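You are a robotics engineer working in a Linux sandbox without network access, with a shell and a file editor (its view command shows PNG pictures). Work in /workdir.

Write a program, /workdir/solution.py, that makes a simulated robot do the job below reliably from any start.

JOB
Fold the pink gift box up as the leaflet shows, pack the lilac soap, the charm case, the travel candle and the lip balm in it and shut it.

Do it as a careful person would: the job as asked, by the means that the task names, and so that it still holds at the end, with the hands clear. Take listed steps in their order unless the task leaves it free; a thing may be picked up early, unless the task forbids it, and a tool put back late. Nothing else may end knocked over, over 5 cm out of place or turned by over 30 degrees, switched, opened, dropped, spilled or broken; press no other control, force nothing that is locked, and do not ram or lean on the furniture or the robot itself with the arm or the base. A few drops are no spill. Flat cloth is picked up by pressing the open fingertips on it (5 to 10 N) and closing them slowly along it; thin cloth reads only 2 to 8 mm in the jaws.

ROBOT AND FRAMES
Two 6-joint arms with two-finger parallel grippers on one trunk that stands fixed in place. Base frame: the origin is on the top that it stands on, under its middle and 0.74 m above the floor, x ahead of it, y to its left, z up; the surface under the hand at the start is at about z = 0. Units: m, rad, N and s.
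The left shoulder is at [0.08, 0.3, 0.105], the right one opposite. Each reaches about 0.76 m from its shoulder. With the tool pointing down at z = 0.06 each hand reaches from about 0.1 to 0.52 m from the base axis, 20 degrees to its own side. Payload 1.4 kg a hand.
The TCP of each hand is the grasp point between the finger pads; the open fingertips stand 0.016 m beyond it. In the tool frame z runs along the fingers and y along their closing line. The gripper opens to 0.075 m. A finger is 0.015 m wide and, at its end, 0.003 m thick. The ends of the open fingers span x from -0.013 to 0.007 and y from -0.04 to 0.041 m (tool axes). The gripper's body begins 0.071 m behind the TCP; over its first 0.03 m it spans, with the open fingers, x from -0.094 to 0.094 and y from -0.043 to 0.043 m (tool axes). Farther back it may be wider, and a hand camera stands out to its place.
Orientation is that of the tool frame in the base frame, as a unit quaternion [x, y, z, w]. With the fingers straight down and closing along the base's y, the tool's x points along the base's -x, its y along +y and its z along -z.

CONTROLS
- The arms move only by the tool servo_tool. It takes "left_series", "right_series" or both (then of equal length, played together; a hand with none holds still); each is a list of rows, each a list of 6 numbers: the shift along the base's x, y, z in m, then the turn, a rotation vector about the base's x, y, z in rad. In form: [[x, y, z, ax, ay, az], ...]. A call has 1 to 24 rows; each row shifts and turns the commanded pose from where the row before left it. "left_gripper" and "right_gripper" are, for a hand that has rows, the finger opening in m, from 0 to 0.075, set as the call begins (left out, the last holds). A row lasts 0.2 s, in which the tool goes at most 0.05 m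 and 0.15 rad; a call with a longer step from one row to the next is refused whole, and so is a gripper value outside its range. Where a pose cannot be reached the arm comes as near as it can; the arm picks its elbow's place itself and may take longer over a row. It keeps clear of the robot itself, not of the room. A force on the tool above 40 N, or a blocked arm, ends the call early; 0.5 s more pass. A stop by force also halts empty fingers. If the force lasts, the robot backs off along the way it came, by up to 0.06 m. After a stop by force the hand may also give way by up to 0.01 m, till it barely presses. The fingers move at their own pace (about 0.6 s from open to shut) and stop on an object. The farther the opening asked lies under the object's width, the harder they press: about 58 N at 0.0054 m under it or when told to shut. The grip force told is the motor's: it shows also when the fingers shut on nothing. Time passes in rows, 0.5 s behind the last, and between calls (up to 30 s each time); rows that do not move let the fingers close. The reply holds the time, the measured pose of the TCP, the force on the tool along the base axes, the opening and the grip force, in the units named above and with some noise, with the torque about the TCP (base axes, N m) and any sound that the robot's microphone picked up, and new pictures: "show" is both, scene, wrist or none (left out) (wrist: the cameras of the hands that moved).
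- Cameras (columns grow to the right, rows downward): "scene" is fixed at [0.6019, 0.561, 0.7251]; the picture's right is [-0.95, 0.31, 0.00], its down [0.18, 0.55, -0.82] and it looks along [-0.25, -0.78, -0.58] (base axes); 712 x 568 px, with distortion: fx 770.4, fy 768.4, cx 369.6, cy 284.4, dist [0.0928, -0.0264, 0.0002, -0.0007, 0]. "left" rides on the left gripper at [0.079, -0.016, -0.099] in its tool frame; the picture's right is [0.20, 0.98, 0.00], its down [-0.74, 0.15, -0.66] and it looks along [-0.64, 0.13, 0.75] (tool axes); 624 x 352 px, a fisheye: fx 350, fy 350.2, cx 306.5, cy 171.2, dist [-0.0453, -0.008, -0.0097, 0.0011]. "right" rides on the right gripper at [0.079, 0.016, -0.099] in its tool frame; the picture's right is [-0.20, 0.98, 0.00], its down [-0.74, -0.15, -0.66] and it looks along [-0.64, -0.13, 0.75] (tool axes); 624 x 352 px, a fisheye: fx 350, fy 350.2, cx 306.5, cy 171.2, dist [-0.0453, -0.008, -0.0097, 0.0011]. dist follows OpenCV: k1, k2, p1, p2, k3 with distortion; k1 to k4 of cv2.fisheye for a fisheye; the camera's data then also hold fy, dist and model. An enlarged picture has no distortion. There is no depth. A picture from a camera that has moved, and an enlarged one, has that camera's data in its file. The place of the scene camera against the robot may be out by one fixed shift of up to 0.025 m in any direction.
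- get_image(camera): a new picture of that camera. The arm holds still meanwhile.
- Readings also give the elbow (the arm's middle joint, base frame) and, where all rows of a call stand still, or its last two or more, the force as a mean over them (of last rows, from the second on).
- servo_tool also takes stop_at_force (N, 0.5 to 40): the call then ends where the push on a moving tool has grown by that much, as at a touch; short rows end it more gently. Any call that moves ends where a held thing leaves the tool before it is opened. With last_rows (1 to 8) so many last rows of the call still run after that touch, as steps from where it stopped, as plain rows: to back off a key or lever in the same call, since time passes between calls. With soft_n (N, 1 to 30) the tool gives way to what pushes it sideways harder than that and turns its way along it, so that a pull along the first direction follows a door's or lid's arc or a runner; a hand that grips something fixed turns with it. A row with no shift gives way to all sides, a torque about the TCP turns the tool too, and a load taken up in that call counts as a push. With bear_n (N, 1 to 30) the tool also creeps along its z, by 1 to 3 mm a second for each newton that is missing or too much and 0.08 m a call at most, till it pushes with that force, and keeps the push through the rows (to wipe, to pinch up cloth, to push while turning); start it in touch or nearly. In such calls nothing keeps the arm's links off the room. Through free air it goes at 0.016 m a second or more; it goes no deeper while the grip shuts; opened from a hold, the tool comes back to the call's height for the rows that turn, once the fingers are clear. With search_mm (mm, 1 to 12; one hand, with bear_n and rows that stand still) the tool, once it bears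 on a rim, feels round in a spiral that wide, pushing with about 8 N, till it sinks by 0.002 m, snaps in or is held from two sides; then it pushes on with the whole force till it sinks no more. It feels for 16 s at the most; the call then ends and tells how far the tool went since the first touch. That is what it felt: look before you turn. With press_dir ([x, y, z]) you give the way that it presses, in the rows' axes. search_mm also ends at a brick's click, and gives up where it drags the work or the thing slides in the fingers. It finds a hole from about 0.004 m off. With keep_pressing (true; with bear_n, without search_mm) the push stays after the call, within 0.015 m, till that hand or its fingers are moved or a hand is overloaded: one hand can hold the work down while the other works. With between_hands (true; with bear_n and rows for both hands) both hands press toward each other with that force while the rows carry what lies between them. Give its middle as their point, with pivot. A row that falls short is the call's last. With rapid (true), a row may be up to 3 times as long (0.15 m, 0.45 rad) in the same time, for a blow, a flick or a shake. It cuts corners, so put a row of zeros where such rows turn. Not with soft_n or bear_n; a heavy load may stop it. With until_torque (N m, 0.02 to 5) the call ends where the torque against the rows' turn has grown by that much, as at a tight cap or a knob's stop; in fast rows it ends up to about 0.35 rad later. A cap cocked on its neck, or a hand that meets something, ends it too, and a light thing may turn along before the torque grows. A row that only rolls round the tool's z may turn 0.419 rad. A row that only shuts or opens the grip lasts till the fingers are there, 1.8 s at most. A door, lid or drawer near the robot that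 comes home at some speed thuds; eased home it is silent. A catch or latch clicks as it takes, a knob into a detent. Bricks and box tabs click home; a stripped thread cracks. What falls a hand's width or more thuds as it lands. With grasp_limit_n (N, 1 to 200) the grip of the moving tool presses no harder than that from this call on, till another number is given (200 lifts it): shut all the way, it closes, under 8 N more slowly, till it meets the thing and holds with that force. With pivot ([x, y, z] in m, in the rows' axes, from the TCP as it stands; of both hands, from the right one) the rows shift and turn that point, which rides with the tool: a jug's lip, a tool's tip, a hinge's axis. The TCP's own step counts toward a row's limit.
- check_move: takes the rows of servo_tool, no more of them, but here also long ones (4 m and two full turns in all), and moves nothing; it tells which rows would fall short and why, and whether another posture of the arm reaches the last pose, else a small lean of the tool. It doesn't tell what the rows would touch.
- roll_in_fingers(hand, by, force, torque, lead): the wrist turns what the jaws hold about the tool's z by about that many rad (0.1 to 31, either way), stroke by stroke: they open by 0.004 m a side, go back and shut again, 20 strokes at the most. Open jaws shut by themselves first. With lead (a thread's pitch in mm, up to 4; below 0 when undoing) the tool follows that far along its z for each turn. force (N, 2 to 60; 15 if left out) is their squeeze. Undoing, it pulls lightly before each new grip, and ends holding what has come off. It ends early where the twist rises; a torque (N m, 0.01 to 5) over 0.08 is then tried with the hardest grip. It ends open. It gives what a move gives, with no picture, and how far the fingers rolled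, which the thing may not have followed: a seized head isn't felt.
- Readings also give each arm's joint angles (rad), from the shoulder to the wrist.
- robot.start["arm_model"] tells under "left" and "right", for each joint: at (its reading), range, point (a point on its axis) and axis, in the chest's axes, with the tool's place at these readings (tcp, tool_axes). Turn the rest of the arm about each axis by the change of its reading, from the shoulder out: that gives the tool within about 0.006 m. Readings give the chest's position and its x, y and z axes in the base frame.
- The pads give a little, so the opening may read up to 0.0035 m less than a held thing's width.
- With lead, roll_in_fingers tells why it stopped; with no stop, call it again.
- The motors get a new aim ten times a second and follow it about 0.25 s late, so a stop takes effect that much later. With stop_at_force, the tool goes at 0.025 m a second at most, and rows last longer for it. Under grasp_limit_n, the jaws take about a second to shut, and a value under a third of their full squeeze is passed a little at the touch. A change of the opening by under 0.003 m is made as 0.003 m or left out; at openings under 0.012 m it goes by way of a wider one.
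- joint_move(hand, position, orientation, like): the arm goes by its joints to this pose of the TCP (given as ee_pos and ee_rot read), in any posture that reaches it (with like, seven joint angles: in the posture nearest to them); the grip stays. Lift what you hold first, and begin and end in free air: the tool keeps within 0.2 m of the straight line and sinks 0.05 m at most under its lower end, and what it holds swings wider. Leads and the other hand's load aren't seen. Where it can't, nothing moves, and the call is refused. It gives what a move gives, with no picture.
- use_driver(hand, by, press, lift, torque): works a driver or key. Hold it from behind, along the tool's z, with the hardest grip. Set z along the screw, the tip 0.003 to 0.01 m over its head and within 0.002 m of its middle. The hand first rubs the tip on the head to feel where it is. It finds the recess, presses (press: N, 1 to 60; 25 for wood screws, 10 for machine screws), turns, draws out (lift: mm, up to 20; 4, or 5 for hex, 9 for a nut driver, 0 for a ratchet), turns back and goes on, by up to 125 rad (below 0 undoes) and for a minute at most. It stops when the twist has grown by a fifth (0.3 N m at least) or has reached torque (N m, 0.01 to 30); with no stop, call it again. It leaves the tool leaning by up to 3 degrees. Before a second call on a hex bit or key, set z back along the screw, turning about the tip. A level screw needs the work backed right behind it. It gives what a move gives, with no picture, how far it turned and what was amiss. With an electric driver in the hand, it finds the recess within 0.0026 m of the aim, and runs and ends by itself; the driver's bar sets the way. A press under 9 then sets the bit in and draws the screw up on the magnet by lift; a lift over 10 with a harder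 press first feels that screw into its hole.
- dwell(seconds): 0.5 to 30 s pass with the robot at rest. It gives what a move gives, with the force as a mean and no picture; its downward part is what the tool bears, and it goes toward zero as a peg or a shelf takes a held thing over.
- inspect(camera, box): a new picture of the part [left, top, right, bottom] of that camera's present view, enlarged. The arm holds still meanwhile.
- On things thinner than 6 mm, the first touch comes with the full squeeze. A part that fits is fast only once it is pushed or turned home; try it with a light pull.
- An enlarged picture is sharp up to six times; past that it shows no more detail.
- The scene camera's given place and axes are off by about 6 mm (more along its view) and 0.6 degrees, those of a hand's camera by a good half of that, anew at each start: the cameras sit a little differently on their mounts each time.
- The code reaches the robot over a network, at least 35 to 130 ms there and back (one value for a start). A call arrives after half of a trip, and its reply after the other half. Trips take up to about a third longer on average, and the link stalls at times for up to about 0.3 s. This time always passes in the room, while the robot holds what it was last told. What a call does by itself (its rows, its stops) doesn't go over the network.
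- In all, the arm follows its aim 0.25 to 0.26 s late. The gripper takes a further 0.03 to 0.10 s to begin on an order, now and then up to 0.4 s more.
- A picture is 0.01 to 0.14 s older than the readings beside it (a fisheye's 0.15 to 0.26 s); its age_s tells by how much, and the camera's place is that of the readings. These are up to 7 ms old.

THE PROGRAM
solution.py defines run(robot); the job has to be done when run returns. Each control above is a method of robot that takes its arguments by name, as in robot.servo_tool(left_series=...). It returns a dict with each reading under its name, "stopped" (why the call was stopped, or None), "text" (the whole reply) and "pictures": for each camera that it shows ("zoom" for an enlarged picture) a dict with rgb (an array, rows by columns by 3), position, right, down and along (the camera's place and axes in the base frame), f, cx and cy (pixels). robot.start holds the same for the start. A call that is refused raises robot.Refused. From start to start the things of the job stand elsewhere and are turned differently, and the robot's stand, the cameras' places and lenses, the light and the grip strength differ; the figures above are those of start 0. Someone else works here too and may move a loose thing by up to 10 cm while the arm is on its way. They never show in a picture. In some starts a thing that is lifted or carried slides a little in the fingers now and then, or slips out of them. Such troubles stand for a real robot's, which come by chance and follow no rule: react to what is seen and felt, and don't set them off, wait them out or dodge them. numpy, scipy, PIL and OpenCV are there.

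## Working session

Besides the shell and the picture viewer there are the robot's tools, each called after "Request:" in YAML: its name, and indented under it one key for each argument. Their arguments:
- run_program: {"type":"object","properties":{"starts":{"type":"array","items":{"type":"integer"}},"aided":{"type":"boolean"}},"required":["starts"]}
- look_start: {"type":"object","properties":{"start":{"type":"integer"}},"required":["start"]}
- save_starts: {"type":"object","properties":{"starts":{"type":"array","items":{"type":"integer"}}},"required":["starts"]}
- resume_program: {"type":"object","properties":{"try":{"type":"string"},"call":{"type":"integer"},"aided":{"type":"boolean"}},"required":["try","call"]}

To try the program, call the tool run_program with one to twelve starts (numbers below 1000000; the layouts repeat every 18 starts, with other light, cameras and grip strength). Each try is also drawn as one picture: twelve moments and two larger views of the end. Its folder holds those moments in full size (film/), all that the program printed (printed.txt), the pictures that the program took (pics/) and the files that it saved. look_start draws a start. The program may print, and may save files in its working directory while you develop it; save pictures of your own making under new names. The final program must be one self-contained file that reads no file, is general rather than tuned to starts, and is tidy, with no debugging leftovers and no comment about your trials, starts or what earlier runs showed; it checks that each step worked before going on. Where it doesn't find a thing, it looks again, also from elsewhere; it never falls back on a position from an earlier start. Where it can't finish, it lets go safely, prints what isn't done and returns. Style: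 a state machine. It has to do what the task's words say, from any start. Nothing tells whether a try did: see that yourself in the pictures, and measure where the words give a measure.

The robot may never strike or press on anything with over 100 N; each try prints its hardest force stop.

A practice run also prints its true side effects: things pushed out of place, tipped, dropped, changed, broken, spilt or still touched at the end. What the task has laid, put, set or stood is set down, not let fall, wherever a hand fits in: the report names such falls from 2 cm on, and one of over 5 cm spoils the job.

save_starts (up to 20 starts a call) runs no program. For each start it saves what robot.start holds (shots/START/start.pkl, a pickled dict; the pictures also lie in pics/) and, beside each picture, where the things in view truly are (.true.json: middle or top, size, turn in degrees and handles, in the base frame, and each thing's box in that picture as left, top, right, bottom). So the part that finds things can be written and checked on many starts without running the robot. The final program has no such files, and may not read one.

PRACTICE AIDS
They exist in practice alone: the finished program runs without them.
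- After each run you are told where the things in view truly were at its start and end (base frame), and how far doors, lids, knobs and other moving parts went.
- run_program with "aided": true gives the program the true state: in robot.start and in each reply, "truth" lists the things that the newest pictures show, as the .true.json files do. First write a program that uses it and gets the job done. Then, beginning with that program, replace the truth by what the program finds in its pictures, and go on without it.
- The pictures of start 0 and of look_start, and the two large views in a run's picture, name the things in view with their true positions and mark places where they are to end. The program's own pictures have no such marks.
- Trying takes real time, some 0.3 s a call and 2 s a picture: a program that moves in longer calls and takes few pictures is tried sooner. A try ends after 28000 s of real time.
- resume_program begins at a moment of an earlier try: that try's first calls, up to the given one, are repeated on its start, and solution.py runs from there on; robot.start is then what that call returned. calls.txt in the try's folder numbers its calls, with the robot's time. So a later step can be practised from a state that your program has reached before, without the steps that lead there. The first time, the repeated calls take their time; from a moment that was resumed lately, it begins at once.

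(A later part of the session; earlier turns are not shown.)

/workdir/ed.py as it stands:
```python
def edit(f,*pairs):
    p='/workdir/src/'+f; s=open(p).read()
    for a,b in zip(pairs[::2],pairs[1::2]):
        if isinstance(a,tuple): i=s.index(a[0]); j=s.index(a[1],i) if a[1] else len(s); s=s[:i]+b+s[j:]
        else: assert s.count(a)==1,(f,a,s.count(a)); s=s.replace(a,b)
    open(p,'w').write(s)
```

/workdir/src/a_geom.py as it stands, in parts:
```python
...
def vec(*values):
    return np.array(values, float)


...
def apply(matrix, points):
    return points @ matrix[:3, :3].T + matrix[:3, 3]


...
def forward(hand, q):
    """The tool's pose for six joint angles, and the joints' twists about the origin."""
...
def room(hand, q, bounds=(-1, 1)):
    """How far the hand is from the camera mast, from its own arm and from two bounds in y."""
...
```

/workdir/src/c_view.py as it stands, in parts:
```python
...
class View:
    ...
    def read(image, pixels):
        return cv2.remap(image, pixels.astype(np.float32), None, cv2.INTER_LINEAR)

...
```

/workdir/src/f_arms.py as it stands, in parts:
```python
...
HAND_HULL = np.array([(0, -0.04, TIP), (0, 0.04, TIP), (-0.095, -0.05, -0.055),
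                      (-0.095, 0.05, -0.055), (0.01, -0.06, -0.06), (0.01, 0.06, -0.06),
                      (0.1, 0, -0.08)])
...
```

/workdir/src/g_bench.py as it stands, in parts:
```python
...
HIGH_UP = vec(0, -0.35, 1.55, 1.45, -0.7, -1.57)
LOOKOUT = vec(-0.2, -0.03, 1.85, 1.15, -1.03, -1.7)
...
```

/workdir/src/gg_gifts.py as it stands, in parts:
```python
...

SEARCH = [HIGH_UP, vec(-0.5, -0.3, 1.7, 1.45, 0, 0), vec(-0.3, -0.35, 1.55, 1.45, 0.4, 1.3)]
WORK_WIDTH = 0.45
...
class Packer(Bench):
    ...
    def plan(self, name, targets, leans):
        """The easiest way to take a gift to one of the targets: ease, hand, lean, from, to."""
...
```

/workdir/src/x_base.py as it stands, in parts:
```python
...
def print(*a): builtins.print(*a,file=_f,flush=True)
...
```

```bash
cd /workdir && cat src/c_view.py src/d_track.py src/e_find.py
```

```text
# ---------------------------------------------------------------- pictures

TABLE_TINT = vec(0.93, 1.0, 0.86)


class View:
    """A picture with its camera, and the colour classes that the searches use."""

    def __init__(self, name, picture, joints=None, balance=None):
        self.name, self.lens, self.joints = name, picture, joints
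        self.given = pose(picture["position"],
                          np.array([picture["right"], picture["down"], picture["along"]]).T)
        self.camera = self.given
        rgb = cv2.GaussianBlur(np.asarray(picture["rgb"], np.float32), (0, 0), 0.8) + 2
        self.height, self.width = rgb.shape[:2]
        ratio = rgb / rgb[..., 1:2]
        green = ((ratio[..., 0] < 0.99) & (ratio[..., 0] > 0.8) & (ratio[..., 2] < 0.97)
                 & (rgb[..., 1] > 70))
        self.balance = np.ones(3) if balance is None else balance
        if green.mean() > 0.05:
            self.balance = TABLE_TINT / np.median(ratio[green], 0)
        self.rgb = rgb * self.balance.astype(np.float32)
        r, g, b = np.moveaxis(self.rgb, 2, 0)
        self.light = (r + g + b) / 3
        self.red, self.blue = np.log(r / g), np.log(b / g)
        self.pink = self.red - np.abs(self.blue - 0.02)
        self.blush = r - g - np.abs(b - 1.02 * g)
        self.table = (self.red < 0) & (self.red > -0.25) & (self.blue < -0.05) & (self.light > 40)
        self.table_light = np.median(self.light[self.table]) if self.table.any() else 255
        self.card = (1 * (self.pink > 0.17) - (self.pink < -0.08)) * (self.light > 40)

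    @property
    def eye(self):
        return self.camera[:3, 3]

    def project(self, points):
        x, y, z = np.moveaxis((points - self.eye) @ self.camera[:3, :3], -1, 0)
        model, k = self.lens.get("model"), self.lens.get("dist")
        if model == "fisheye":
            r = np.hypot(x, y) + 1e-9
            t = np.minimum(np.arctan2(r, z), 1.35)
            scale = t * np.polyval([k[3], k[2], k[1], k[0], 1], t * t) / r
            x, y = x * scale, y * scale
        else:
            x, y = x / np.maximum(z, 1e-3), y / np.maximum(z, 1e-3)
            if model:
                r2 = np.minimum(x * x + y * y, 1.0)
                scale = np.polyval([k[4], k[1], k[0], 1], r2)
                x, y = (x * scale + 2 * k[2] * x * y + k[3] * (r2 + 2 * x * x),
                        y * scale + 2 * k[3] * x * y + k[2] * (r2 + 2 * y * y))
        return np.stack([self.lens["f"] * x + self.lens["cx"],
                         self.lens.get("fy", self.lens["f"]) * y + self.lens["cy"]], -1)

    def ground(self, pixel, height):
        """The point at a height that shows at a pixel."""
        ray = self.camera[:3, 2].copy()
        for _ in range(12):
            ray += self.camera[:3, :2] @ (pixel - self.project(self.eye + ray)) / self.lens["f"]
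        return self.eye + ray * (height - self.eye[2]) / min(ray[2], -1e-3)

    def inside(self, pixels, border=2):
        return np.all((pixels > border) & (pixels < vec(self.width, self.height) - 1 - border), -1)

    @staticmethod
    def read(image, pixels):
        return cv2.remap(image, pixels.astype(np.float32), None, cv2.INTER_LINEAR)

    def astride(self, box, gap):
        """For each rim point, the step that passes its edge by `gap` as the camera sees it."""
        points, outward, normal = box.rim()
        step = np.cross(points - self.eye, np.cross(outward, normal))
        return points, step * (gap * np.sign(np.sum(step * outward, 1)) / norm(step, axis=1))[:, None]

    def probes(self, box, gap):
        """Pairs of points just inside and just outside the box's silhouette."""
        points, step = self.astride(box, gap)
        keep = box.covers(self.eye, points - step) & ~box.covers(self.eye, points + step)
        return np.stack([points - step, points + step])[:, keep]

    def agreement(self, probes):
        """How many probe pairs straddle an end of the card, less those that contradict it."""
        pixels = self.project(probes)
        columns, rows = np.moveaxis(pixels.round().astype(int), -1, 0)
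        seen = self.card[rows % self.height, columns % self.width] * self.inside(pixels)
        inner, outer = seen[..., 0, :], seen[..., 1, :]
        return np.sum(1.0 * (inner - outer == 2) - 0.7 * (inner < 0) - 0.7 * (outer > 0), -1)

    def match_rim(self, box, reach):
        """Pairs the box's edges with the ends of pink found within `reach` pixels of them.

        Gives the rim indices, the side of the card that faces the camera, the edges' normals
        and the pixels found, and then the indices of all rim points that ought to show.
        """
        points, outward, normal = box.rim()
        sight = self.eye - points
        facing = np.sum(sight * normal, 1) / norm(sight, axis=1)
        face = np.sign(facing)[:, None] * CARD / 2
        near = points + face * normal
        pixels = self.project(near)
        along = self.project(near + 0.001 * np.cross(outward, normal)) - pixels
        out = along[:, ::-1] * (1, -1) / (norm(along, axis=1)[:, None] + 1e-9)
        spread = np.sum((self.project(near + 0.001 * outward) - pixels) * out, 1)
        out *= np.sign(spread)[:, None]
        cut = np.sum((self.project(points - face * normal) - pixels) * out, 1) * RIM_CUT
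        backed = box.covers(self.eye, sum(self.astride(box, 0.005)))
        due = np.flatnonzero(self.inside(pixels, 5) & (np.abs(facing) > 0.12)
                             & (~backed | (cut > 1)) & ~box.hides(self.eye, near))
        if not len(due):
            return due, face[due], out[due], pixels[due], due
        pixels, out, cut = pixels[due, None], out[due, None], cut[due, None, None]
        steps = np.arange(-reach, reach + 0.1, 0.5 if reach < 12 else 1.0)
        line = pixels + out * steps[None, :, None]
        before, beyond = line - 2.5 * out, line + (3 + np.maximum(cut, 0)) * out
        fall = self.read(self.blush, line - out) - self.read(self.blush, line + out)
        ground = self.read(self.pink, beyond)
        good = ((self.read(self.pink, before) > 0.17)
                & (fall > 0.22 * self.read(self.blush, before))
                & (fall >= np.roll(fall, 1, 1)) & (fall > np.roll(fall, -1, 1))
                & ((ground < -0.07) | ((ground > 0.17) & (cut[..., 0] > 1)))
                & (self.read(self.light, beyond) > 0.5 * self.read(self.light, before))
                & self.inside(before) & self.inside(beyond))
        good[:, [0, -1]] = False
        rows = np.flatnonzero(good.any(1))
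        best = np.argmin(np.where(good, np.abs(steps), np.inf), 1)[rows]
        low, mid, high = (fall[rows, best + k] for k in (-1, 0, 1))
        shift = (steps[1] - steps[0]) * 0.5 * (low - high) / (low - 2 * mid + high)
        out = out[rows, 0]
        return due[rows], face[due[rows]], out, line[rows, best] + shift[:, None] * out, due

    def rim_error(self, box, match):
        """How many pixels each paired edge is off, and how that changes as the edge moves."""
        index, face, out, found, _ = match
        points, _, normal = box.rim()[:, index]
        points = points + face * normal
        pixels = self.project(points)
        slope = np.stack([np.sum((self.project(points + 1e-4 * axis) - pixels) * out, 1)
                          for axis in (X, Y, Z)], 1) / 1e-4
        return np.sum((pixels - found) * out, 1), np.hstack([slope, np.cross(points, slope)])


# ---------------------------------------------------------------- tracking

def six(shift, angle):
    return np.r_[[shift] * 3, [rad(angle)] * 3]


class Tracker:
    """A Kalman filter over the box's state and the errors of the arms and cameras.

    Each arm has offsets of its joints, of its foot and of its camera's mount. Each picture has
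    a small error of its own as well.
    """

    SLOTS = {"left": slice(0, 18), "right": slice(18, 36), "scene": slice(36, 42)}
    PICTURE, PLACE, FOLDS = slice(42, 48), slice(48, 54), slice(54, 68)

    def __init__(self):
        arm = np.r_[rad(vec(0.7, 1, 2, 2, 2, 3)), six(0.002, 0.3), six(0.002, 0.25)]
        self.errors = np.zeros(48)
        self.spread = np.diag(np.r_[arm, arm, six(0.012, 0.5), np.ones(26)] ** 2)
        self.box, self.loose, self.locked = Box(lying(0.25, 0, 0)), set(), {}

    def foot(self, hand):
        return motion(self.errors[self.SLOTS[hand]][6:12], shoulder(hand))

    def tool(self, hand, joints):
        """Where the tool truly is at these joint readings."""
        return self.foot(hand) @ forward(hand, joints + self.errors[self.SLOTS[hand]][:6])[0]

    def joints(self, hand, tool):
        """The joint readings at which the tool truly has this pose."""
        return inverse(hand, invert(self.foot(hand)) @ tool) - self.errors[self.SLOTS[hand]][:6]

    def correct(self, view):
        """Sets the view's true camera pose; gives the camera's twist for each error."""
        slot, columns = self.SLOTS[view.name], np.zeros((6, 48))
        errors = self.errors[slot]
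        if view.name == "scene":
            view.camera = motion(errors, view.given[:3, 3]) @ view.given
            columns[:, slot] = twists(np.eye(3), view.eye)
        else:
            hand, tool = view.name, self.tool(view.name, view.joints)
            mount = invert(forward(hand, view.joints)[0]) @ view.given
            view.camera = tool @ motion(errors[12:], HAND_CAMERA) @ mount
            columns[:, slot] = np.hstack([forward(hand, view.joints + errors[:6])[1],
                                          twists(np.eye(3), shoulder(hand)),
                                          twists(tool[:3, :3], view.eye)])
        columns[:, self.PICTURE] = twists(np.eye(3), view.eye)
        view.camera = motion(self.errors[self.PICTURE], view.eye) @ view.camera
        return columns

    def forget(self, slot, deviations):
        self.spread[slot, :] = self.spread[:, slot] = 0
        self.spread[slot, slot] = np.diag(np.square(deviations))

    def expect(self, box, loose=()):
        """Starts anew from where the box ought to be; the `loose` creases are in doubt."""
        self.box, self.loose = box.folded(self.locked), self.loose | set(loose)
        self.forget(self.PLACE, vec(0.03, 0.03, 0.0004, 0.004, 0.004, 0.3))
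        self.forget(self.FOLDS, rad([
            15 if name in self.loose else 5 if angle > 5 and name not in self.locked else 0.7
            for name, angle in box.angles.items()]))

    def locate(self, views):
        """Looks for the box all over the table."""
        boxes = [self.search(views, self.box.placed(lying(0.25, 0, heading)), 0.42, 45)
                 for heading in (0, 90, 180, 270)]
        self.expect(max(boxes, key=lambda box: sum(view.agreement(view.probes(box, 0.014))
                                                   for view in views)))

    def observe(self, views, span, swing):
        """Finds the box in pictures; gives the best share of its edges that one of them shows."""
        seen = self.search(views, self.box, span, swing)
        for name in [name for name in CREASES if name in self.loose]:
            seen = self.sweep(views, seen, name)
        self.box, self.loose = seen.placed(self.box.place), set()
        if norm(difference(self.box.place, seen.place) * six(1, 8)) > 0.06:
            self.expect(seen)
        return max([self.fit(view, self.search([view], self.box.placed(seen.place), 0.035, 8))
                    for view in views])

    @staticmethod
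    def search(views, box, span, swing):
        """The box, slid by up to `span` and turned by up to `swing` to where it agrees best."""
        for gap, angle in ((0.018, 8), (0.009, 3), (0.004, 1.5)):
            shifts = np.arange(-np.ceil(span / gap), np.ceil(span / gap) + 1) * gap
            shifts = np.stack(np.meshgrid(shifts, shifts, 0), -1).reshape(-1, 3)
            probes = [view.probes(box, gap)[:, ::round(gap / 0.0045)] for view in views]
            best = []
            for k in np.arange(-np.ceil(swing / angle), np.ceil(swing / angle) + 1):
                turned = motion(np.r_[ORIGIN, rad(k * angle) * Z], box.corners().mean(0))
                scores = sum(view.agreement(apply(turned, pairs) + shifts[:, None, None])
                             for view, pairs in zip(views, probes))
                scores = scores - 20 * norm(shifts, axis=1) - 0.01 * abs(k) * angle
                best.append((scores.max(), pose(shifts[scores.argmax()]) @ turned))
            box = box.placed(max(best, key=lambda b: b[0])[1] @ box.place)
            span, swing = 1.3 * gap, 1.3 * angle
        return box

    @staticmethod
    def sweep(views, box, name):
        """The box with one crease at the angle at which it agrees best."""
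        def score(trial):
            return (sum(view.agreement(view.probes(trial, 0.003))
                        + len(view.match_rim(trial, 3)[0]) for view in views)
                    - 0.15 * abs(trial.angles[name] - box.angles[name]))

        return max([box] + [box.folded({name: angle}) for angle in range(0, 101, 5)], key=score)

    def shift_state(self, box, errors, change):
        self.errors = errors + change[:48]
        self.box = Box(motion(change[self.PLACE], box.centre) @ box.place,
                       zip(CREASES, list(box.angles.values()) + deg(change[self.FOLDS])))

    def fit(self, view, seen):
        """Fits the box's edges to a picture, from where it was seen; gives the share found."""
        self.forget(self.PICTURE, six(0.0012, 0.25))
        box, errors, change = self.box, self.errors, np.zeros(68)
        self.box, change[self.PLACE] = seen, difference(box.place, seen.place)
        prior = weight = invert(self.spread)
        for reach in (18, 12, 8, 5, 4, 3):
            columns = self.correct(view)
            match = view.match_rim(self.box, reach)
            if len(match[0]) < 25:
                self.box, self.errors = box, errors
                self.correct(view)
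                return 0.0
            miss, slope = view.rim_error(self.box, match)
            points, axes = np.moveaxis([self.box.hinge(name) for name in CREASES], 1, 0)
            creases = np.hstack([np.cross(points, axes), axes]).T
            rows = np.hstack([-slope @ columns, slope @ twists(np.eye(3), self.box.centre),
                              slope @ creases * RIM_HANGS[match[0]]])
            miss = miss - rows @ change
            for _ in range(5):
                trust = 1 / (1 + ((miss + rows @ change) * 4 / reach) ** 2) / (reach / 3) ** 2
                weight = prior + rows.T @ (rows * trust[:, None])
                change = np.linalg.solve(weight, -rows.T @ (trust * miss))
            self.shift_state(box, errors, change)
        self.correct(view)
        self.errors[self.PICTURE] = 0
        self.spread = invert(weight)
        return len(match[0]) / len(match[4])


# ---------------------------------------------------------------- gifts and table

COMPASS = np.array([about(Z, 15 * k)[:2, 0] for k in range(24)])
CELL = 0.005
CELLS = np.moveaxis(np.mgrid[-0.1:0.7:CELL, -0.85:0.85:CELL, 0:1][..., 0], 0, -1)


def lilac(view):
    return (view.blue > 0.13) & (view.red > 0.05) & (view.pink < 0.14) & (view.light > 30)


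def teal(view):
    return (view.red < -0.33) & (view.light > 20)


def gold(view):
    return (view.red > 0.02) & (view.blue < -0.2 - view.red) & (view.light > 25)


def tin(view):
    return gold(view) | ((view.red > -0.025) & (view.red < 0.16)
                         & (view.light > 0.9 * view.table_light))


class Gift:
    """A gift's shape and colour. Its frame lies on its underside, y across the gripped width.

    Its outline repeats every `period` degrees, and `gilt` tells whether it shows any gold.
    """

    def __init__(self, size, corner, period, colour, gilt=False):
        self.length, self.width, self.height = size
        self.period, self.colour, self.gilt = period, colour, gilt
        ring = COMPASS * corner + np.sign(COMPASS + 1e-6) * (vec(*size[:2]) / 2 - corner)
        self.rings = np.array([[(x, y, z) for x, y in ring] for z in (self.height - 0.001, 0.002)])

    def fit(self, view, blob, level):
        """The misfit and the place at which the gift matches a blob best; its sides may be dark."""
        extent = (blob @ COMPASS.T).max(0)
        spot = view.ground(extent @ COMPASS / 12, level + self.height)

        def trial(heading):
            place = pose((*spot[:2], level), about(Z, heading))
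            top, foot = (view.project(apply(place, self.rings)) @ COMPASS.T).max(1)
            shift = np.zeros(2)
            for _ in range(8):
                rest = extent - COMPASS @ shift
                rest = rest - np.clip(rest, top, np.maximum(top, foot))
                shift += rest @ COMPASS / 12
            return (rest.std() + 0.5 * abs(rest.mean())) / top.mean(), place, shift

        misfit, place, shift = min(map(trial, range(0, self.period, 3)), key=lambda t: t[0])
        return misfit, pose(view.ground(view.project(spot) + shift, spot[2]) - spot) @ place

    def sightings(self, view, level=0.0, backing=0.45):
        """Misfit and place for each blob in a picture with the gift's colour, size and shape.

        At least the share `backing` of what surrounds a blob has to be table or card.
        """
        mask = cv2.morphologyEx(cv2.medianBlur(self.colour(view).astype(np.uint8), 3),
                                cv2.MORPH_CLOSE, np.ones((5, 5)))
        found, golden, ground = [], gold(view), view.table | (view.pink > 0.17)
        for blob in cv2.findContours(mask, cv2.RETR_EXTERNAL, cv2.CHAIN_APPROX_SIMPLE)[0]:
            hull = cv2.convexHull(blob)
            if cv2.contourArea(hull) < 100 or not view.inside(hull).all():
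                continue
            area = cv2.fillConvexPoly(np.zeros_like(mask), hull, 1) > 0
            fringe = (cv2.polylines(np.zeros_like(mask), [hull], True, 1, 13) > 0) & ~area
            if ((golden[area].mean() > 0.04) == self.gilt and mask[area].mean() > 0.4
                    and ground[fringe].mean() > backing):
                misfit, place = self.fit(view, hull[:, 0], level)
                if misfit < 0.13 and norm(place[:2, 3] - (0.25, 0)) < 0.85:
                    found.append((misfit, place))
        return found


GIFTS = {
    "lilac soap": Gift((0.072, 0.048, 0.026), 0.005, 180, lilac),
    "charm case": Gift((0.042, 0.042, 0.030), 0.003, 90, teal),
    "travel candle": Gift((0.044, 0.044, 0.028), 0.022, 1, tin, gilt=True),
    "lip balm": Gift((0.036, 0.036, 0.024), 0.018, 1, tin),
}


def bare_table(views):
    """Which of the cells a hand's camera has seen as bare table top."""
    bare = np.zeros(CELLS.shape[:2], bool)
    for view in views:
        bare |= ((view.read(view.table.astype(np.float32), view.project(CELLS)) > 0.5)
                 & (norm(CELLS - view.eye, axis=2) < 1.6 * view.eye[2]))
    return cv2.medianBlur(bare.astype(np.uint8), 5)


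def front_edge(views):
    """The x at which the table ends between the arms."""
    ends = (bare_table(views) * CELLS[..., 0]).max(0)
    return np.percentile(ends[np.abs(CELLS[0, :, 1]) < 0.2], 60)


def free_spots(views):
    """Points with bare table all round them."""
    width = cv2.distanceTransform(np.pad(bare_table(views), 1), cv2.DIST_L2, 5)[1:-1, 1:-1] * CELL
    return CELLS[::5, ::5][width[::5, ::5] > 0.06]
```

```bash
cd /workdir && cat src/z_dev.py mkdev out ed.py dry.py dev.py show.py lg.py rel.py plan.py; ls tmp/*.py; ls runs | tail -20
```

```text
import zlib,builtins,pickle,base64,traceback,time
_f=open('out.txt','w')
def say(*a): builtins.print(*a,file=_f,flush=True)
class Spy:
    def __init__(s,r): s.r=r; s.start=r.start; s.Refused=r.Refused; s.n=0; s.log=[]; s.true=None; s.T={}; s.clock=0; s.see(r.start); s.npic=0
    def see(s,r):
        if r.get('truth'):
            s.true=truebox(r['truth'],s.true); s.T.update({t['name']:t for t in r['truth']})
        s.clock=r.get('clock',s.clock)
    def __getattr__(s,name):
        def call(**k):
            r=getattr(s.r,name)(**k); s.n+=1; s.see(r); s.npic+=name in('get_image','inspect')
            s.log.append((s.n,name,k,{'where':[(f.name,f.lineno) for f in traceback.extract_stack() if f.filename==run.__code__.co_filename][:-1],**{a:b for a,b in r.items() if a!='pictures'}}))
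            if name in('servo_tool','dwell'):
                for l in r['text'].split('\n'):
                    if not any(w in l[:22] for w in ('clock','ee_pos','ee_rot','wrist_force','moment','grip_width','grasp_force','joint angles','elbow:','chest','joints allow','mean force','stops so far','stopped in')): say('  >>',s.n,l[-120:])
            return r
        return call
def plain(b): return b and (b.place,b.angles)
def gap(b,t):
    d=difference(t.place,b.place); return '%+.0f %+.0f %+.1f'%(d[0]*1e3,d[1]*1e3,deg(d[5]))+''.join(' %s %.0f/%.0f'%(SHORT[n],b.angles[n],t.angles[n]) for n in CREASES if abs(b.angles[n]-t.angles[n])>9)
class Dev(Job):
    def __init__(s,robot):
        super().__init__(robot); s.looks=[]; s.snaps=[]; s.scene=None; s.pics={}; t=s.tracker; observe=t.observe
        def watched(views,span,swing):
            s.looks.append(dict(n=s.robot.n,pics=[v.number for v in views],span=span,swing=swing,loose=set(t.loose),guess=plain(t.box),true=plain(s.robot.true),errors=t.errors.copy(),spread=t.spread.copy(),state=s.state))
            q=observe(views,span,swing); s.looks[-1].update(q=q,found=plain(t.box))
            if s.robot.true: say('  . look',s.robot.n,''.join(v.name[0] for v in views),'q%.2f'%q,gap(t.box,s.robot.true))
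            return q
        t.observe=watched
    def picture(s,c):
        v=super().picture(c); v.number=s.robot.npic-1; s.pics[v.number]=dict(n=s.robot.n,cam=c,joints=v.joints,balance=v.balance,camera=v.camera,T={n:t for n,t in s.robot.T.items() if n in GIFTS}); return v
    def note(s,tag=''):
        r=s.arms.reply
        say('  ',s.robot.n,tag,boxstr(s.robot.true),'| w %.1f %.1f'%(r['left_grip_width']*1e3,r['right_grip_width']*1e3),'F',*[np.round(r[h+'_wrist_force']).astype(int).tolist() for h in HANDS])
    def zoom(s,half=0.16,P=(0,0,0.02)):
        s.scene=s.scene or s.picture('scene'); P=apply((s.robot.true or s.box).place,vec(*P)); c=s.scene.project(P); w=half*s.scene.lens['f']/norm(P-s.scene.eye)
        b=[int(x) for x in (max(0,c[0]-w),max(0,c[1]-w*.8),min(712,c[0]+w),min(568,c[1]+w*.8))]
        if b[2]-b[0]>30 and b[3]-b[1]>30: s.robot.inspect(camera='scene',box=b)
    def gifterr(s,n):
        t=s.robot.T.get(n); return n[:5]+(' none' if n not in s.gifts else ' ?' if not t else ' %s'%np.round((s.gifts[n][:2,3]-t['centre'][:2])*1e3).astype(int).tolist())
    def note_gifts(s,views,names):
        super().note_gifts(views,names); say('  . gifts',*map(s.gifterr,names))
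    def carry(s,name,*a):
        super().carry(name,*a); say('  . put',s.gifterr(name),s.gifts[name][:2,3].round(2))
    def snap(s):
        t=s.tracker
        s.snaps.append((s.robot.n,pickle.dumps({**{k:v for k,v in s.__dict__.items() if k not in('robot','tracker','arms','looks','snaps','scene','pics','trouble')},'aim':dict(s.arms.aim),'clicks':s.arms.clicks,'bounds':s.arms.bounds,'errors':t.errors,'spread':t.spread,'box':plain(s.box),'true':plain(s.robot.true),'T':s.robot.T})))
    def step(s):
        s.snap()
        if s.state==LAST or s.robot.clock>float(OPT.get('until',1e9)): raise KeyboardInterrupt
        say('==',s.state,s.robot.n,'t%.0f'%s.robot.clock,boxstr(s.robot.true)); return super().step()
    def recover(s):
        say('!! TROUBLE',s.trouble,[f.name for f in traceback.extract_tb(s.trouble.__traceback__)][1:]); s.note(); s.zoom()
        s.troubles=getattr(s,'troubles',0)+1
        if s.troubles>int(OPT.get('troubles',4)): raise KeyboardInterrupt
        return super().recover()
def run(robot):
    spy=Spy(robot); j=Dev(spy)
    if SNAP:
        _,n,b=min(SNAP,key=lambda x:abs(x[0]+0.6-spy.clock)); spy.n+=n; spy.log=[(spy.n,*spy.log[0][1:])]; say('resumed',n,spy.clock)
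        d=pickle.loads(zlib.decompress(base64.b64decode(b))); j.arms.bounds=d.pop('bounds',(-1,1)); j.arms.aim=d.pop('aim'); j.arms.clicks=d.pop('clicks'); j.tracker.errors=d.pop('errors'); j.tracker.spread=d.pop('spread'); j.tracker.box=Box(*d.pop('box')); t=d.pop('true'); spy.true=t and Box(*t); spy.T=d.pop('T'); j.__dict__.update(d)
        j.state=FIRST or j.state; j.troubles=0
    try: j.work()
    except KeyboardInterrupt: pass
    except Exception: say('!! CRASH',traceback.format_exc(-4)[-900:])
    j.snap(); say('== END',j.state,spy.n,'t%.0f'%spy.clock,boxstr(spy.true))
    try: j.zoom()
    finally: pickle.dump(dict(log=spy.log,looks=j.looks,snaps=j.snaps,pics=j.pics),open('log.pkl','wb'))
#!/usr/bin/env python3
"""mkdev [last=STATE] [from=RUN:STATE[:k],...] [first=STATE] [extra=file]"""
import sys,glob,pickle,base64,py_compile,zlib
o=dict(a.split('=') for a in sys.argv[1:]); snaps=[]
for spec in filter(None,o.get('from','').split(',')):
    r,st,*k=spec.split(':')
    for d in sorted(glob.glob(f'/workdir/runs/{r}' + ('' if '_start' in r else '*'))):
        L=pickle.load(open(d+'/log.pkl','rb')); c=[(n,b) for n,b in L['snaps'] if pickle.loads(b)['state']==st]; i=int(k[0]) if k else 0
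        if len(c)<=i or not c: continue
        n,b=c[i]; e=[e[3] for e in L['log'] if e[0]<=n and 'clock' in e[3]][-1]
        snaps.append((e['clock'],n,base64.b64encode(zlib.compress(b)).decode())); print('resume',d.split('/')[-1],'call',n,'clock',e['clock'])
s=''.join(open(f).read() for f in sorted(glob.glob('/workdir/src/[a-h]*_*.py'))+['/workdir/src/y_truth.py'])
s+=f"FIRST={o.get('first')!r}; LAST={o.get('last')!r}; SNAP={snaps!r}; OPT={o!r}\n"+open('/workdir/src/z_dev.py').read()
if 'extra' in o: s+=open(o['extra']).read()
open('/workdir/solution.py','w').write(s); py_compile.compile('/workdir/solution.py',doraise=True)
#!/bin/bash
# out [run] [start] [grep]
r=${1:-.}; [ $r = . ] && r=$(ls /workdir/runs|tail -1|cut -c1-3)
for d in /workdir/runs/${r}_start${2:-*}; do echo "#### $(basename $d)"; grep -E "${3:-.}" $d/out.txt | cut -c1-170; done
def edit(f,*pairs):
    p='/workdir/src/'+f; s=open(p).read()
    for a,b in zip(pairs[::2],pairs[1::2]):
        if isinstance(a,tuple): i=s.index(a[0]); j=s.index(a[1],i) if a[1] else len(s); s=s[:i]+b+s[j:]
        else: assert s.count(a)==1,(f,a,s.count(a)); s=s.replace(a,b)
    open(p,'w').write(s)
# kinematic dry run of solution.py (dev build): python3 dry.py [start]
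import sys,os,numpy as np; sys.path.insert(0,'/workdir'); from util import load,truth
os.chdir('/workdir/tmp'); G={}; exec(compile(open('/workdir/solution.py').read(),'/workdir/solution.py','exec'),G); globals().update({k:v for k,v in G.items() if k[0]!='_'})
exec(open('/workdir/guard.py').read())
OWN={('motor','mast'):.062,('body','mast'):.045,('cam','mast'):.045,('wrist','mast'):.066,('motor','upper'):.094,('motor','foot'):.11,('body','upper'):.09,('body','foot'):.105,('cam','upper'):.065,('cam','foot'):.068}
st=int(sys.argv[1]) if len(sys.argv)>1 else 15
LOW=[]
class Fake:
    Refused=KeyError
    def __init__(s):
        s.start=load(st); s.start['truth']=list(truth(st).values()); s.t=0; s.w={h:.075 for h in HANDS}; s.low=9
        s.T={h:pose(s.start[h+'_ee_pos'],Rotation.from_quat(s.start[h+'_ee_rot']).as_matrix()) for h in HANDS}
        if SNAP: s.T={h:forward(h,q)[0] for h,q in pickle.loads(base64.b64decode(SNAP))['aim'].items()}; s.start.pop('truth')
    def rep(s):
        r=dict(stopped=None,text='clock',clock=s.t,heard='click')
        for h in HANDS: r.update({h+'_ee_pos':s.T[h][:3,3],h+'_ee_rot':Rotation.from_matrix(s.T[h][:3,:3]).as_quat(),h+'_grip_width':max(s.w[h],.008),h+'_wrist_force':[0,0,0]})
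        return r
    def dwell(s,seconds): s.t+=seconds; return s.rep()
    def get_image(s,camera): return dict(pictures=s.start['pictures'])
    def inspect(s,**k): return {}
    def servo_tool(s,**k):
        n=max(len(k.get(h+'_series',())) for h in HANDS); W={}
        for i in range(n):
            for h in HANDS:
                s.w[h]=k.get(h+'_gripper',s.w[h])
                if h+'_series' not in k: continue
                row=np.array(k[h+'_series'][i]); assert norm(row[:3])<=.05 and norm(row[3:])<=.15,row
                s.T[h]=motion(row,s.T[h][:3,3])@s.T[h]; q=inverse(h,s.T[h]); LOW.append((h,q,[f.name for f in traceback.extract_stack()[5:6]]))
                if apply(s.T[h],HAND_HULL[2:])[:,2].min()<-0.013 and traceback.extract_stack()[5].name!='lift_sides': W['low',h]=round(float(min(W.get(('low',h),9),apply(s.T[h],HAND_HULL[2:])[:,2].min())),3)
                if slack(q)<0.02: W['tight',h]=q.round(2)
                for kk,d in own(h,q).items():
                    if d<OWN[kk]: W[h,kk]=round(min(float(d),W.get((h,kk),9)),3)
            R=dict(motor=.04,body=.025,cam=.025,wrist=.05,fore=.04)
            for kk,d in dists(*[inverse(h,s.T[h]) for h in HANDS]).items():
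                d=float(d-R[kk[0]]-R[kk[1]])
                if d<0.025: W[kk]=round(min(d,W.get(kk,9)),3)
        if W and (len(sys.argv)<4 or traceback.extract_stack()[5].name not in('roll_front','raise_front','lock_front')): G['say']('   warn',[f.name for f in traceback.extract_stack()[5:-3]],W)
        s.t+=.6+.2*n; return s.rep()
TR=truth(st); TB=truebox(TR.values()); EDGE=float(sys.argv[2]) if len(sys.argv)>2 else 0.42
if 'lilac soap' not in TR: TR['lilac soap']=dict(centre=[.2,-.2,.013],yaw=30)
G['Bench'].glance=lambda s,*h,**k:[]; Dev.zoom=Dev.note=lambda s,*a,**k:None; Tracker.observe=lambda s,*a:1; Tracker.locate=lambda s,v:s.expect(TB); G['front_edge']=lambda v:EDGE
y0=TB.centre[1]; bare=((CELLS[...,0]<EDGE)&(abs(CELLS[...,1]-y0)<0.65)).astype(np.uint8); G['bare_table']=lambda v:bare
def ng(s,v,names): s.gifts.update({n:pose((*TR[n]['centre'][:2],0),about(Z,TR[n]['yaw']+90)) for n in names})
Dev.note_gifts=ng; Dev.check_load=lambda s:None; Dev.sight=lambda s,h,n,p,t:p
F=Fake(); G['run'](F); pickle.dump(LOW,open('low.pkl','wb'))
print(''.join(l for l in open('out.txt') if len(sys.argv)<4 and not l.startswith('  .') or l[:4] in('   w','!! T','!! C','== E')),end='')
import glob,json,pickle,sys,copy,os
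sys.path.insert(0,'/workdir')
for f in sorted(glob.glob('/workdir/src/[a-h]*_*.py')): exec(compile(open(f).read(),f,'exec'))
from util import loadpic
exec(open('/workdir/src/y_truth.py').read())
def draw(view,box,match=None,s=2,col=(255,255,0),im=None):
    if im is None: im=cv2.resize(np.ascontiguousarray(np.asarray(view.lens['rgb'])[:,:,::-1]),None,fx=s,fy=s,interpolation=cv2.INTER_CUBIC)
    for n,F in (box.frames.items() if box else ()):
        o=PANELS[n].outline; P=apply(F,np.concatenate([np.linspace(a,b,int(norm(a-b)/0.004)+2) for a,b in zip(o,np.roll(o,-1,0))]))
        P=P+F[:3,2]*CARD/2*np.sign((view.eye-F[:3,3])@F[:3,2])
        for p in view.project(P)[~box.hides(view.eye,P)]: cv2.circle(im,(int((p[0]+.5)*s),int((p[1]+.5)*s)),1,col,-1)
    if match is not None:
        for p in match[3]: cv2.circle(im,(int((p[0]+.5)*s),int((p[1]+.5)*s)),1,(0,0,255),-1)
    return im
def sheet(ims,cols,W=None,f='/workdir/tmp/a.png'):
    W=W or ims[0].shape[1]; ims=[cv2.resize(a,(W,a.shape[0]*W//a.shape[1]),interpolation=cv2.INTER_AREA) for a in ims]; H=max(len(a) for a in ims)
    ims=[np.pad(a,((0,H-len(a)+2),(0,2),(0,0))) for a in ims]
    while len(ims)%cols: ims.append(ims[0]*0)
    cv2.imwrite(f,np.vstack([np.hstack(ims[k:k+cols]) for k in range(0,len(ims),cols)]))
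class Run:
    def __init__(s,r):
        s.d=sorted(glob.glob('/workdir/runs/'+r+'*'))[0]; s.L=pickle.load(open(s.d+'/log.pkl','rb'))
        s.files=[x[:-4] for x in sorted(glob.glob(s.d+'/pics/*.png'),key=lambda s:int(s.split('/')[-1].split('_')[0])) if '/000_' not in x]
        s.files=s.files[len(s.files)-sum(e[1] in("get_image","inspect") for e in s.L["log"]):]
        s.byn={p['n']:k for k,p in s.L['pics'].items()}; s.log={e[0]:e for e in s.L['log']}
    def view(s,n):
        k=s.byn[n]; p=s.L['pics'][k]; v=View(p['cam'],loadpic(s.files[k]),p['joints'],p['balance']); v.camera=p['camera']; v.T=p['T']; v.n=n; return v
    def calls(s,fn): return [n for n in s.byn if any(w[0]==fn for w in s.log[n][3]['where'])]
    def true(s,n):
        b=None
        for e in s.L['log']:
            if e[0]>n: break
            if e[3].get('truth'): b=truebox(e[3]['truth'],b)
        return b
import sys,glob,cv2,numpy as np
# show.py run [cols] [width] [sel...]
r=sorted(glob.glob('/workdir/runs/*'))[-1] if sys.argv[1]=='.' else sorted(glob.glob(f'/workdir/runs/{sys.argv[1]}*'))[-1]
cols=int(sys.argv[2]); W=int(sys.argv[3])
f=[x for x in sorted(glob.glob(r+'/pics/*.png'),key=lambda s:int(s.split('/')[-1].split('_')[0])) if '/000_' not in x]
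if len(sys.argv)>5: f=[x for x in f if sys.argv[5] in x]
if len(sys.argv)>4:
    s=eval('np.s_['+sys.argv[4]+']'); f=[f[i] for i in s] if isinstance(s,tuple) else f[s]
z=[]
H=max(int(W*cv2.imread(x).shape[0]/cv2.imread(x).shape[1]) for x in f)
for x in f:
    a=cv2.imread(x); a=cv2.resize(a,(W,int(W*a.shape[0]/a.shape[1])),interpolation=cv2.INTER_AREA); a=(255*(a/255.)**0.8).astype(np.uint8)
    o=np.zeros((H,W,3),np.uint8); o[:len(a)]=a; cv2.putText(o,x.split('/')[-1][:-4],(4,16),0,0.55,(0,255,255),1); o[:,-1]=255; o[-1]=255; z.append(o)
while len(z)%cols: z.append(z[0]*0)
cv2.imwrite('/workdir/tmp/a.png',np.vstack([np.hstack(z[k:k+cols]) for k in range(0,len(z),cols)])); print(r,len(f))
# lg.py RUN a b [hand]: print log lines
exec(open('/workdir/dev.py').read())
d=sorted(glob.glob('/workdir/runs/'+sys.argv[1].strip('.')+'*'))[-1]; L=pickle.load(open(d+'/log.pkl','rb')); b=None
for n,name,k,r in L['log']:
    if r.get('truth'): b=truebox(r['truth'],b)
    if int(sys.argv[2])<=n<=int(sys.argv[3]) and name=='servo_tool':
        for h in HANDS:
            if h+'_series' in k: print(n,h[0],len(k[h+'_series']),(np.array(r[h+'_ee_pos'])*1e3).round().astype(int),'F',np.round(r[h+'_wrist_force']).astype(int),'w%.1f'%(r[h+'_grip_width']*1e3),end=' ')
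        print(boxstr(b) if len(sys.argv)>4 else '')
# rel.py RUN a b hand panel : fingertips in a panel's frame (tracker errors of the last snapshot before a)
exec(open('/workdir/dev.py').read())
d=sorted(glob.glob('/workdir/runs/'+sys.argv[1].strip('.')+'*'))[-1]; L=pickle.load(open(d+'/log.pkl','rb')); a,z=int(sys.argv[2]),int(sys.argv[3]); h=sys.argv[4]; P=sys.argv[5]
S=pickle.loads([s for n,s in L['snaps'] if n<=a][-1]); t=Tracker(); t.errors=S['errors']; b=S['true'] and Box(*S['true'])
for n,name,k,r in L['log']:
    if n>=a-6 and r.get('truth'): b=truebox(r['truth'],b)
    if a<=n<=z and name=='servo_tool':
        q=inverse(h,pose(r[h+'_ee_pos'],Rotation.from_quat(r[h+'_ee_rot']).as_matrix())); T=invert(b.frames[P])@t.tool(h,q); w=r[h+'_grip_width']
        print(n,*[np.round(apply(T,vec(0,s*w/2,TIP))*1e3).astype(int).tolist() for s in (1,-1)],'z',T[:3,2].round(2),'F',np.round(b.frames[P][:3,:3].T@r[h+'_wrist_force']).astype(int),boxstr(b) if len(sys.argv)>6 else '')
exec(open('/workdir/dev.py').read()); exec(open('/workdir/guard.py').read())
import itertools
OWN={('motor','mast'):.062,('body','mast'):.045,('cam','mast'):.045,('wrist','mast'):.066,('motor','upper'):.094,('motor','foot'):.11,('body','upper'):.09,('body','foot'):.105,('cam','upper'):.065,('cam','foot'):.068}
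RR=dict(motor=.04,body=.025,cam=.025,wrist=.05,fore=.04)
def margin(tools):
    "tools: dict hand->pose. gives (joint slack rad, clearance m, what)"
    Q={h:inverse(h,T) for h,T in tools.items()}; sl=min(slack(q) for q in Q.values())
    if sl<-0.05: return sl,0,''
    c=[(d-OWN[k],k) for h,q in Q.items() for k,d in own(h,q).items()]
    if len(Q)==2: c+=[(d-RR[k[0]]-RR[k[1]],k) for k,d in dists(Q['left'],Q['right']).items()]
    return (sl,*min(c))
def worst(seq):
    sl=min(slack(inverse(h,T)) for t in seq for h,T in t.items())
    if sl<-0.05: return round(float(sl),2),0,''
    m=[margin(t) for t in seq]; c=min((x[1],x[2]) for x in m)
    return round(float(sl),2),round(float(c[0]),3),c[1]
tmp/env.py
tmp/p1.py
tmp/s1.py
tmp/s2.py
tmp/t.py
tmp/t1.py
tmp/t2.py
tmp/t3.py
tmp/t4.py
tmp/t5.py
tmp/t6.py
tmp/t7.py
tmp/t8.py
tmp/t9.py
052_start15
053_start15
054_start15
055_start15
056_start15
057_start15
058_start15
059_start15
060_start15
061_start0
061_start10
061_start12
061_start16
062_start0
062_start12
062_start16
062_start5
063_start12
064_start12
065_start12
```

```bash
cd /workdir && cat > tmp/u1.py <<'E'
exec(open('/workdir/plan.py').read())
cam=vec(0.079,-0.016,-0.099); along=vec(-0.64,0.13,0.75); right=vec(.2,.98,0); down=vec(-.74,.15,-.66)
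def info(q):
    T=forward('left',q)[0]; e=apply(T,cam); out=[]
    for a,b in ((0,0),(.85,0),(-.85,0),(0,.48),(0,-.48)):
        t=np.hypot(a,b); d=along*np.cos(t)+(np.sin(t)*(a*right+b*down)/t if t else 0); d=T[:3,:3]@d
        out.append((e-d*e[2]/min(d[2],-.05))[:2].round(2).tolist())
    return T[:3,3].round(2),e.round(2),out,'room',round(room('left',q),3),'minx',[round(float(apply(forward('left',q+vec(s,0,0,0,0,0))[0],HAND_HULL)[:,0].min()),2) for s in (0,1.3,1.85)],'maxy',round(float(apply(forward('left',q+vec(1.3,0,0,0,0,0))[0],HAND_HULL)[:,1].max()),2),round(float(apply(forward('left',q)[0],HAND_HULL)[:,1].max()),2)
for q in [HIGH_UP,LOOKOUT,vec(-0.5,-0.3,1.7,1.45,0,0),vec(-0.3,-0.35,1.55,1.45,0.4,1.3),vec(-.3,-.3,1.9,1.45,-.6,-1.8),vec(-.3,0.1,1.3,1.5,-.7,-1.57),vec(-.3,-.2,1.85,1.5,-.7,-2),vec(-.3,.15,1.4,1.45,-.7,-1.57)]: print(q,*info(q))
E
python3 tmp/u1.py
```

```text
[ 0.   -0.35  1.55  1.45 -0.7  -1.57] [0.28 0.16 0.35] [0.23 0.16 0.46] [[0.41, 0.17], [-0.01, 0.1], [1.46, 0.32], [0.37, 0.42], [0.45, -0.1]] room 0.158 minx [0.2, 0.14, 0.02] maxy 0.55 0.27
[-0.2  -0.03  1.85  1.15 -1.03 -1.7 ] [0.31 0.08 0.25] [0.33 0.12 0.37] [[0.28, 0.0], [-0.24, 0.0], [0.68, 0.01], [0.29, 0.19], [0.27, -0.26]] room 0.172 minx [0.26, 0.23, 0.1] maxy 0.57 0.18
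[-0.5  -0.3   1.7   1.45  0.    0.  ] [0.24 0.2  0.22] [0.14 0.24 0.29] [[0.56, 0.09], [0.68, 0.62], [0.41, -0.6], [3.37, -0.81], [0.29, 0.17]] room 0.046 minx [0.13, 0.12, 0.04] maxy 0.53 0.27
[-0.3  -0.35  1.55  1.45  0.4   1.3 ] [0.31 0.33 0.31] [0.23 0.39 0.39] [[0.58, 0.13], [8.01, -0.75], [0.14, 0.19], [0.72, -0.44], [0.51, 0.39]] room 0.157 minx [0.22, 0.0, -0.1] maxy 0.59 0.41
[-0.3  -0.3   1.9   1.45 -0.6  -1.8 ] [0.23 0.11 0.22] [0.25 0.1  0.35] [[0.19, 0.14], [-0.31, 0.13], [0.54, 0.16], [0.18, 0.35], [0.2, -0.03]] room 0.109 minx [0.17, 0.17, 0.08] maxy 0.5 0.23
[-0.3   0.1   1.3   1.5  -0.7  -1.57] [0.32 0.07 0.3 ] [0.31 0.08 0.43] [[0.36, 0.07], [-0.08, 0.13], [0.92, -0.02], [0.39, 0.29], [0.32, -0.16]] room 0.155 minx [0.26, 0.24, 0.1] maxy 0.6 0.19
[-0.3  -0.2   1.85  1.5  -0.7  -2.  ] [0.24 0.1  0.23] [0.29 0.1  0.35] [[0.14, 0.11], [-0.76, -0.03], [0.45, 0.16], [0.1, 0.32], [0.18, -0.07]] room 0.107 minx [0.19, 0.18, 0.09] maxy 0.5 0.21
[-0.3   0.15  1.4   1.45 -0.7  -1.57] [0.33 0.07 0.26] [0.33 0.07 0.39] [[0.34, 0.07], [-0.1, 0.14], [0.78, 0.01], [0.37, 0.28], [0.31, -0.13]] room 0.158 minx [0.28, 0.24, 0.1] maxy 0.6 0.19
```

```bash
cd /workdir && python3 - <<'E'
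from ed import edit
edit('gg_gifts.py',"SEARCH = [HIGH_UP, vec(-0.5, -0.3, 1.7, 1.45, 0, 0), vec(-0.3, -0.35, 1.55, 1.45, 0.4, 1.3)]","SEARCH = [HIGH_UP, vec(-0.3, -0.3, 1.9, 1.45, -0.6, -1.8), vec(-0.3, 0.1, 1.3, 1.5, -0.7, -1.57)]")
E
./mkdev troubles=3 && python3 dry.py 7 0.42 q
```

```text
== END done 335 t725 (265,-342,2) h-24 
```

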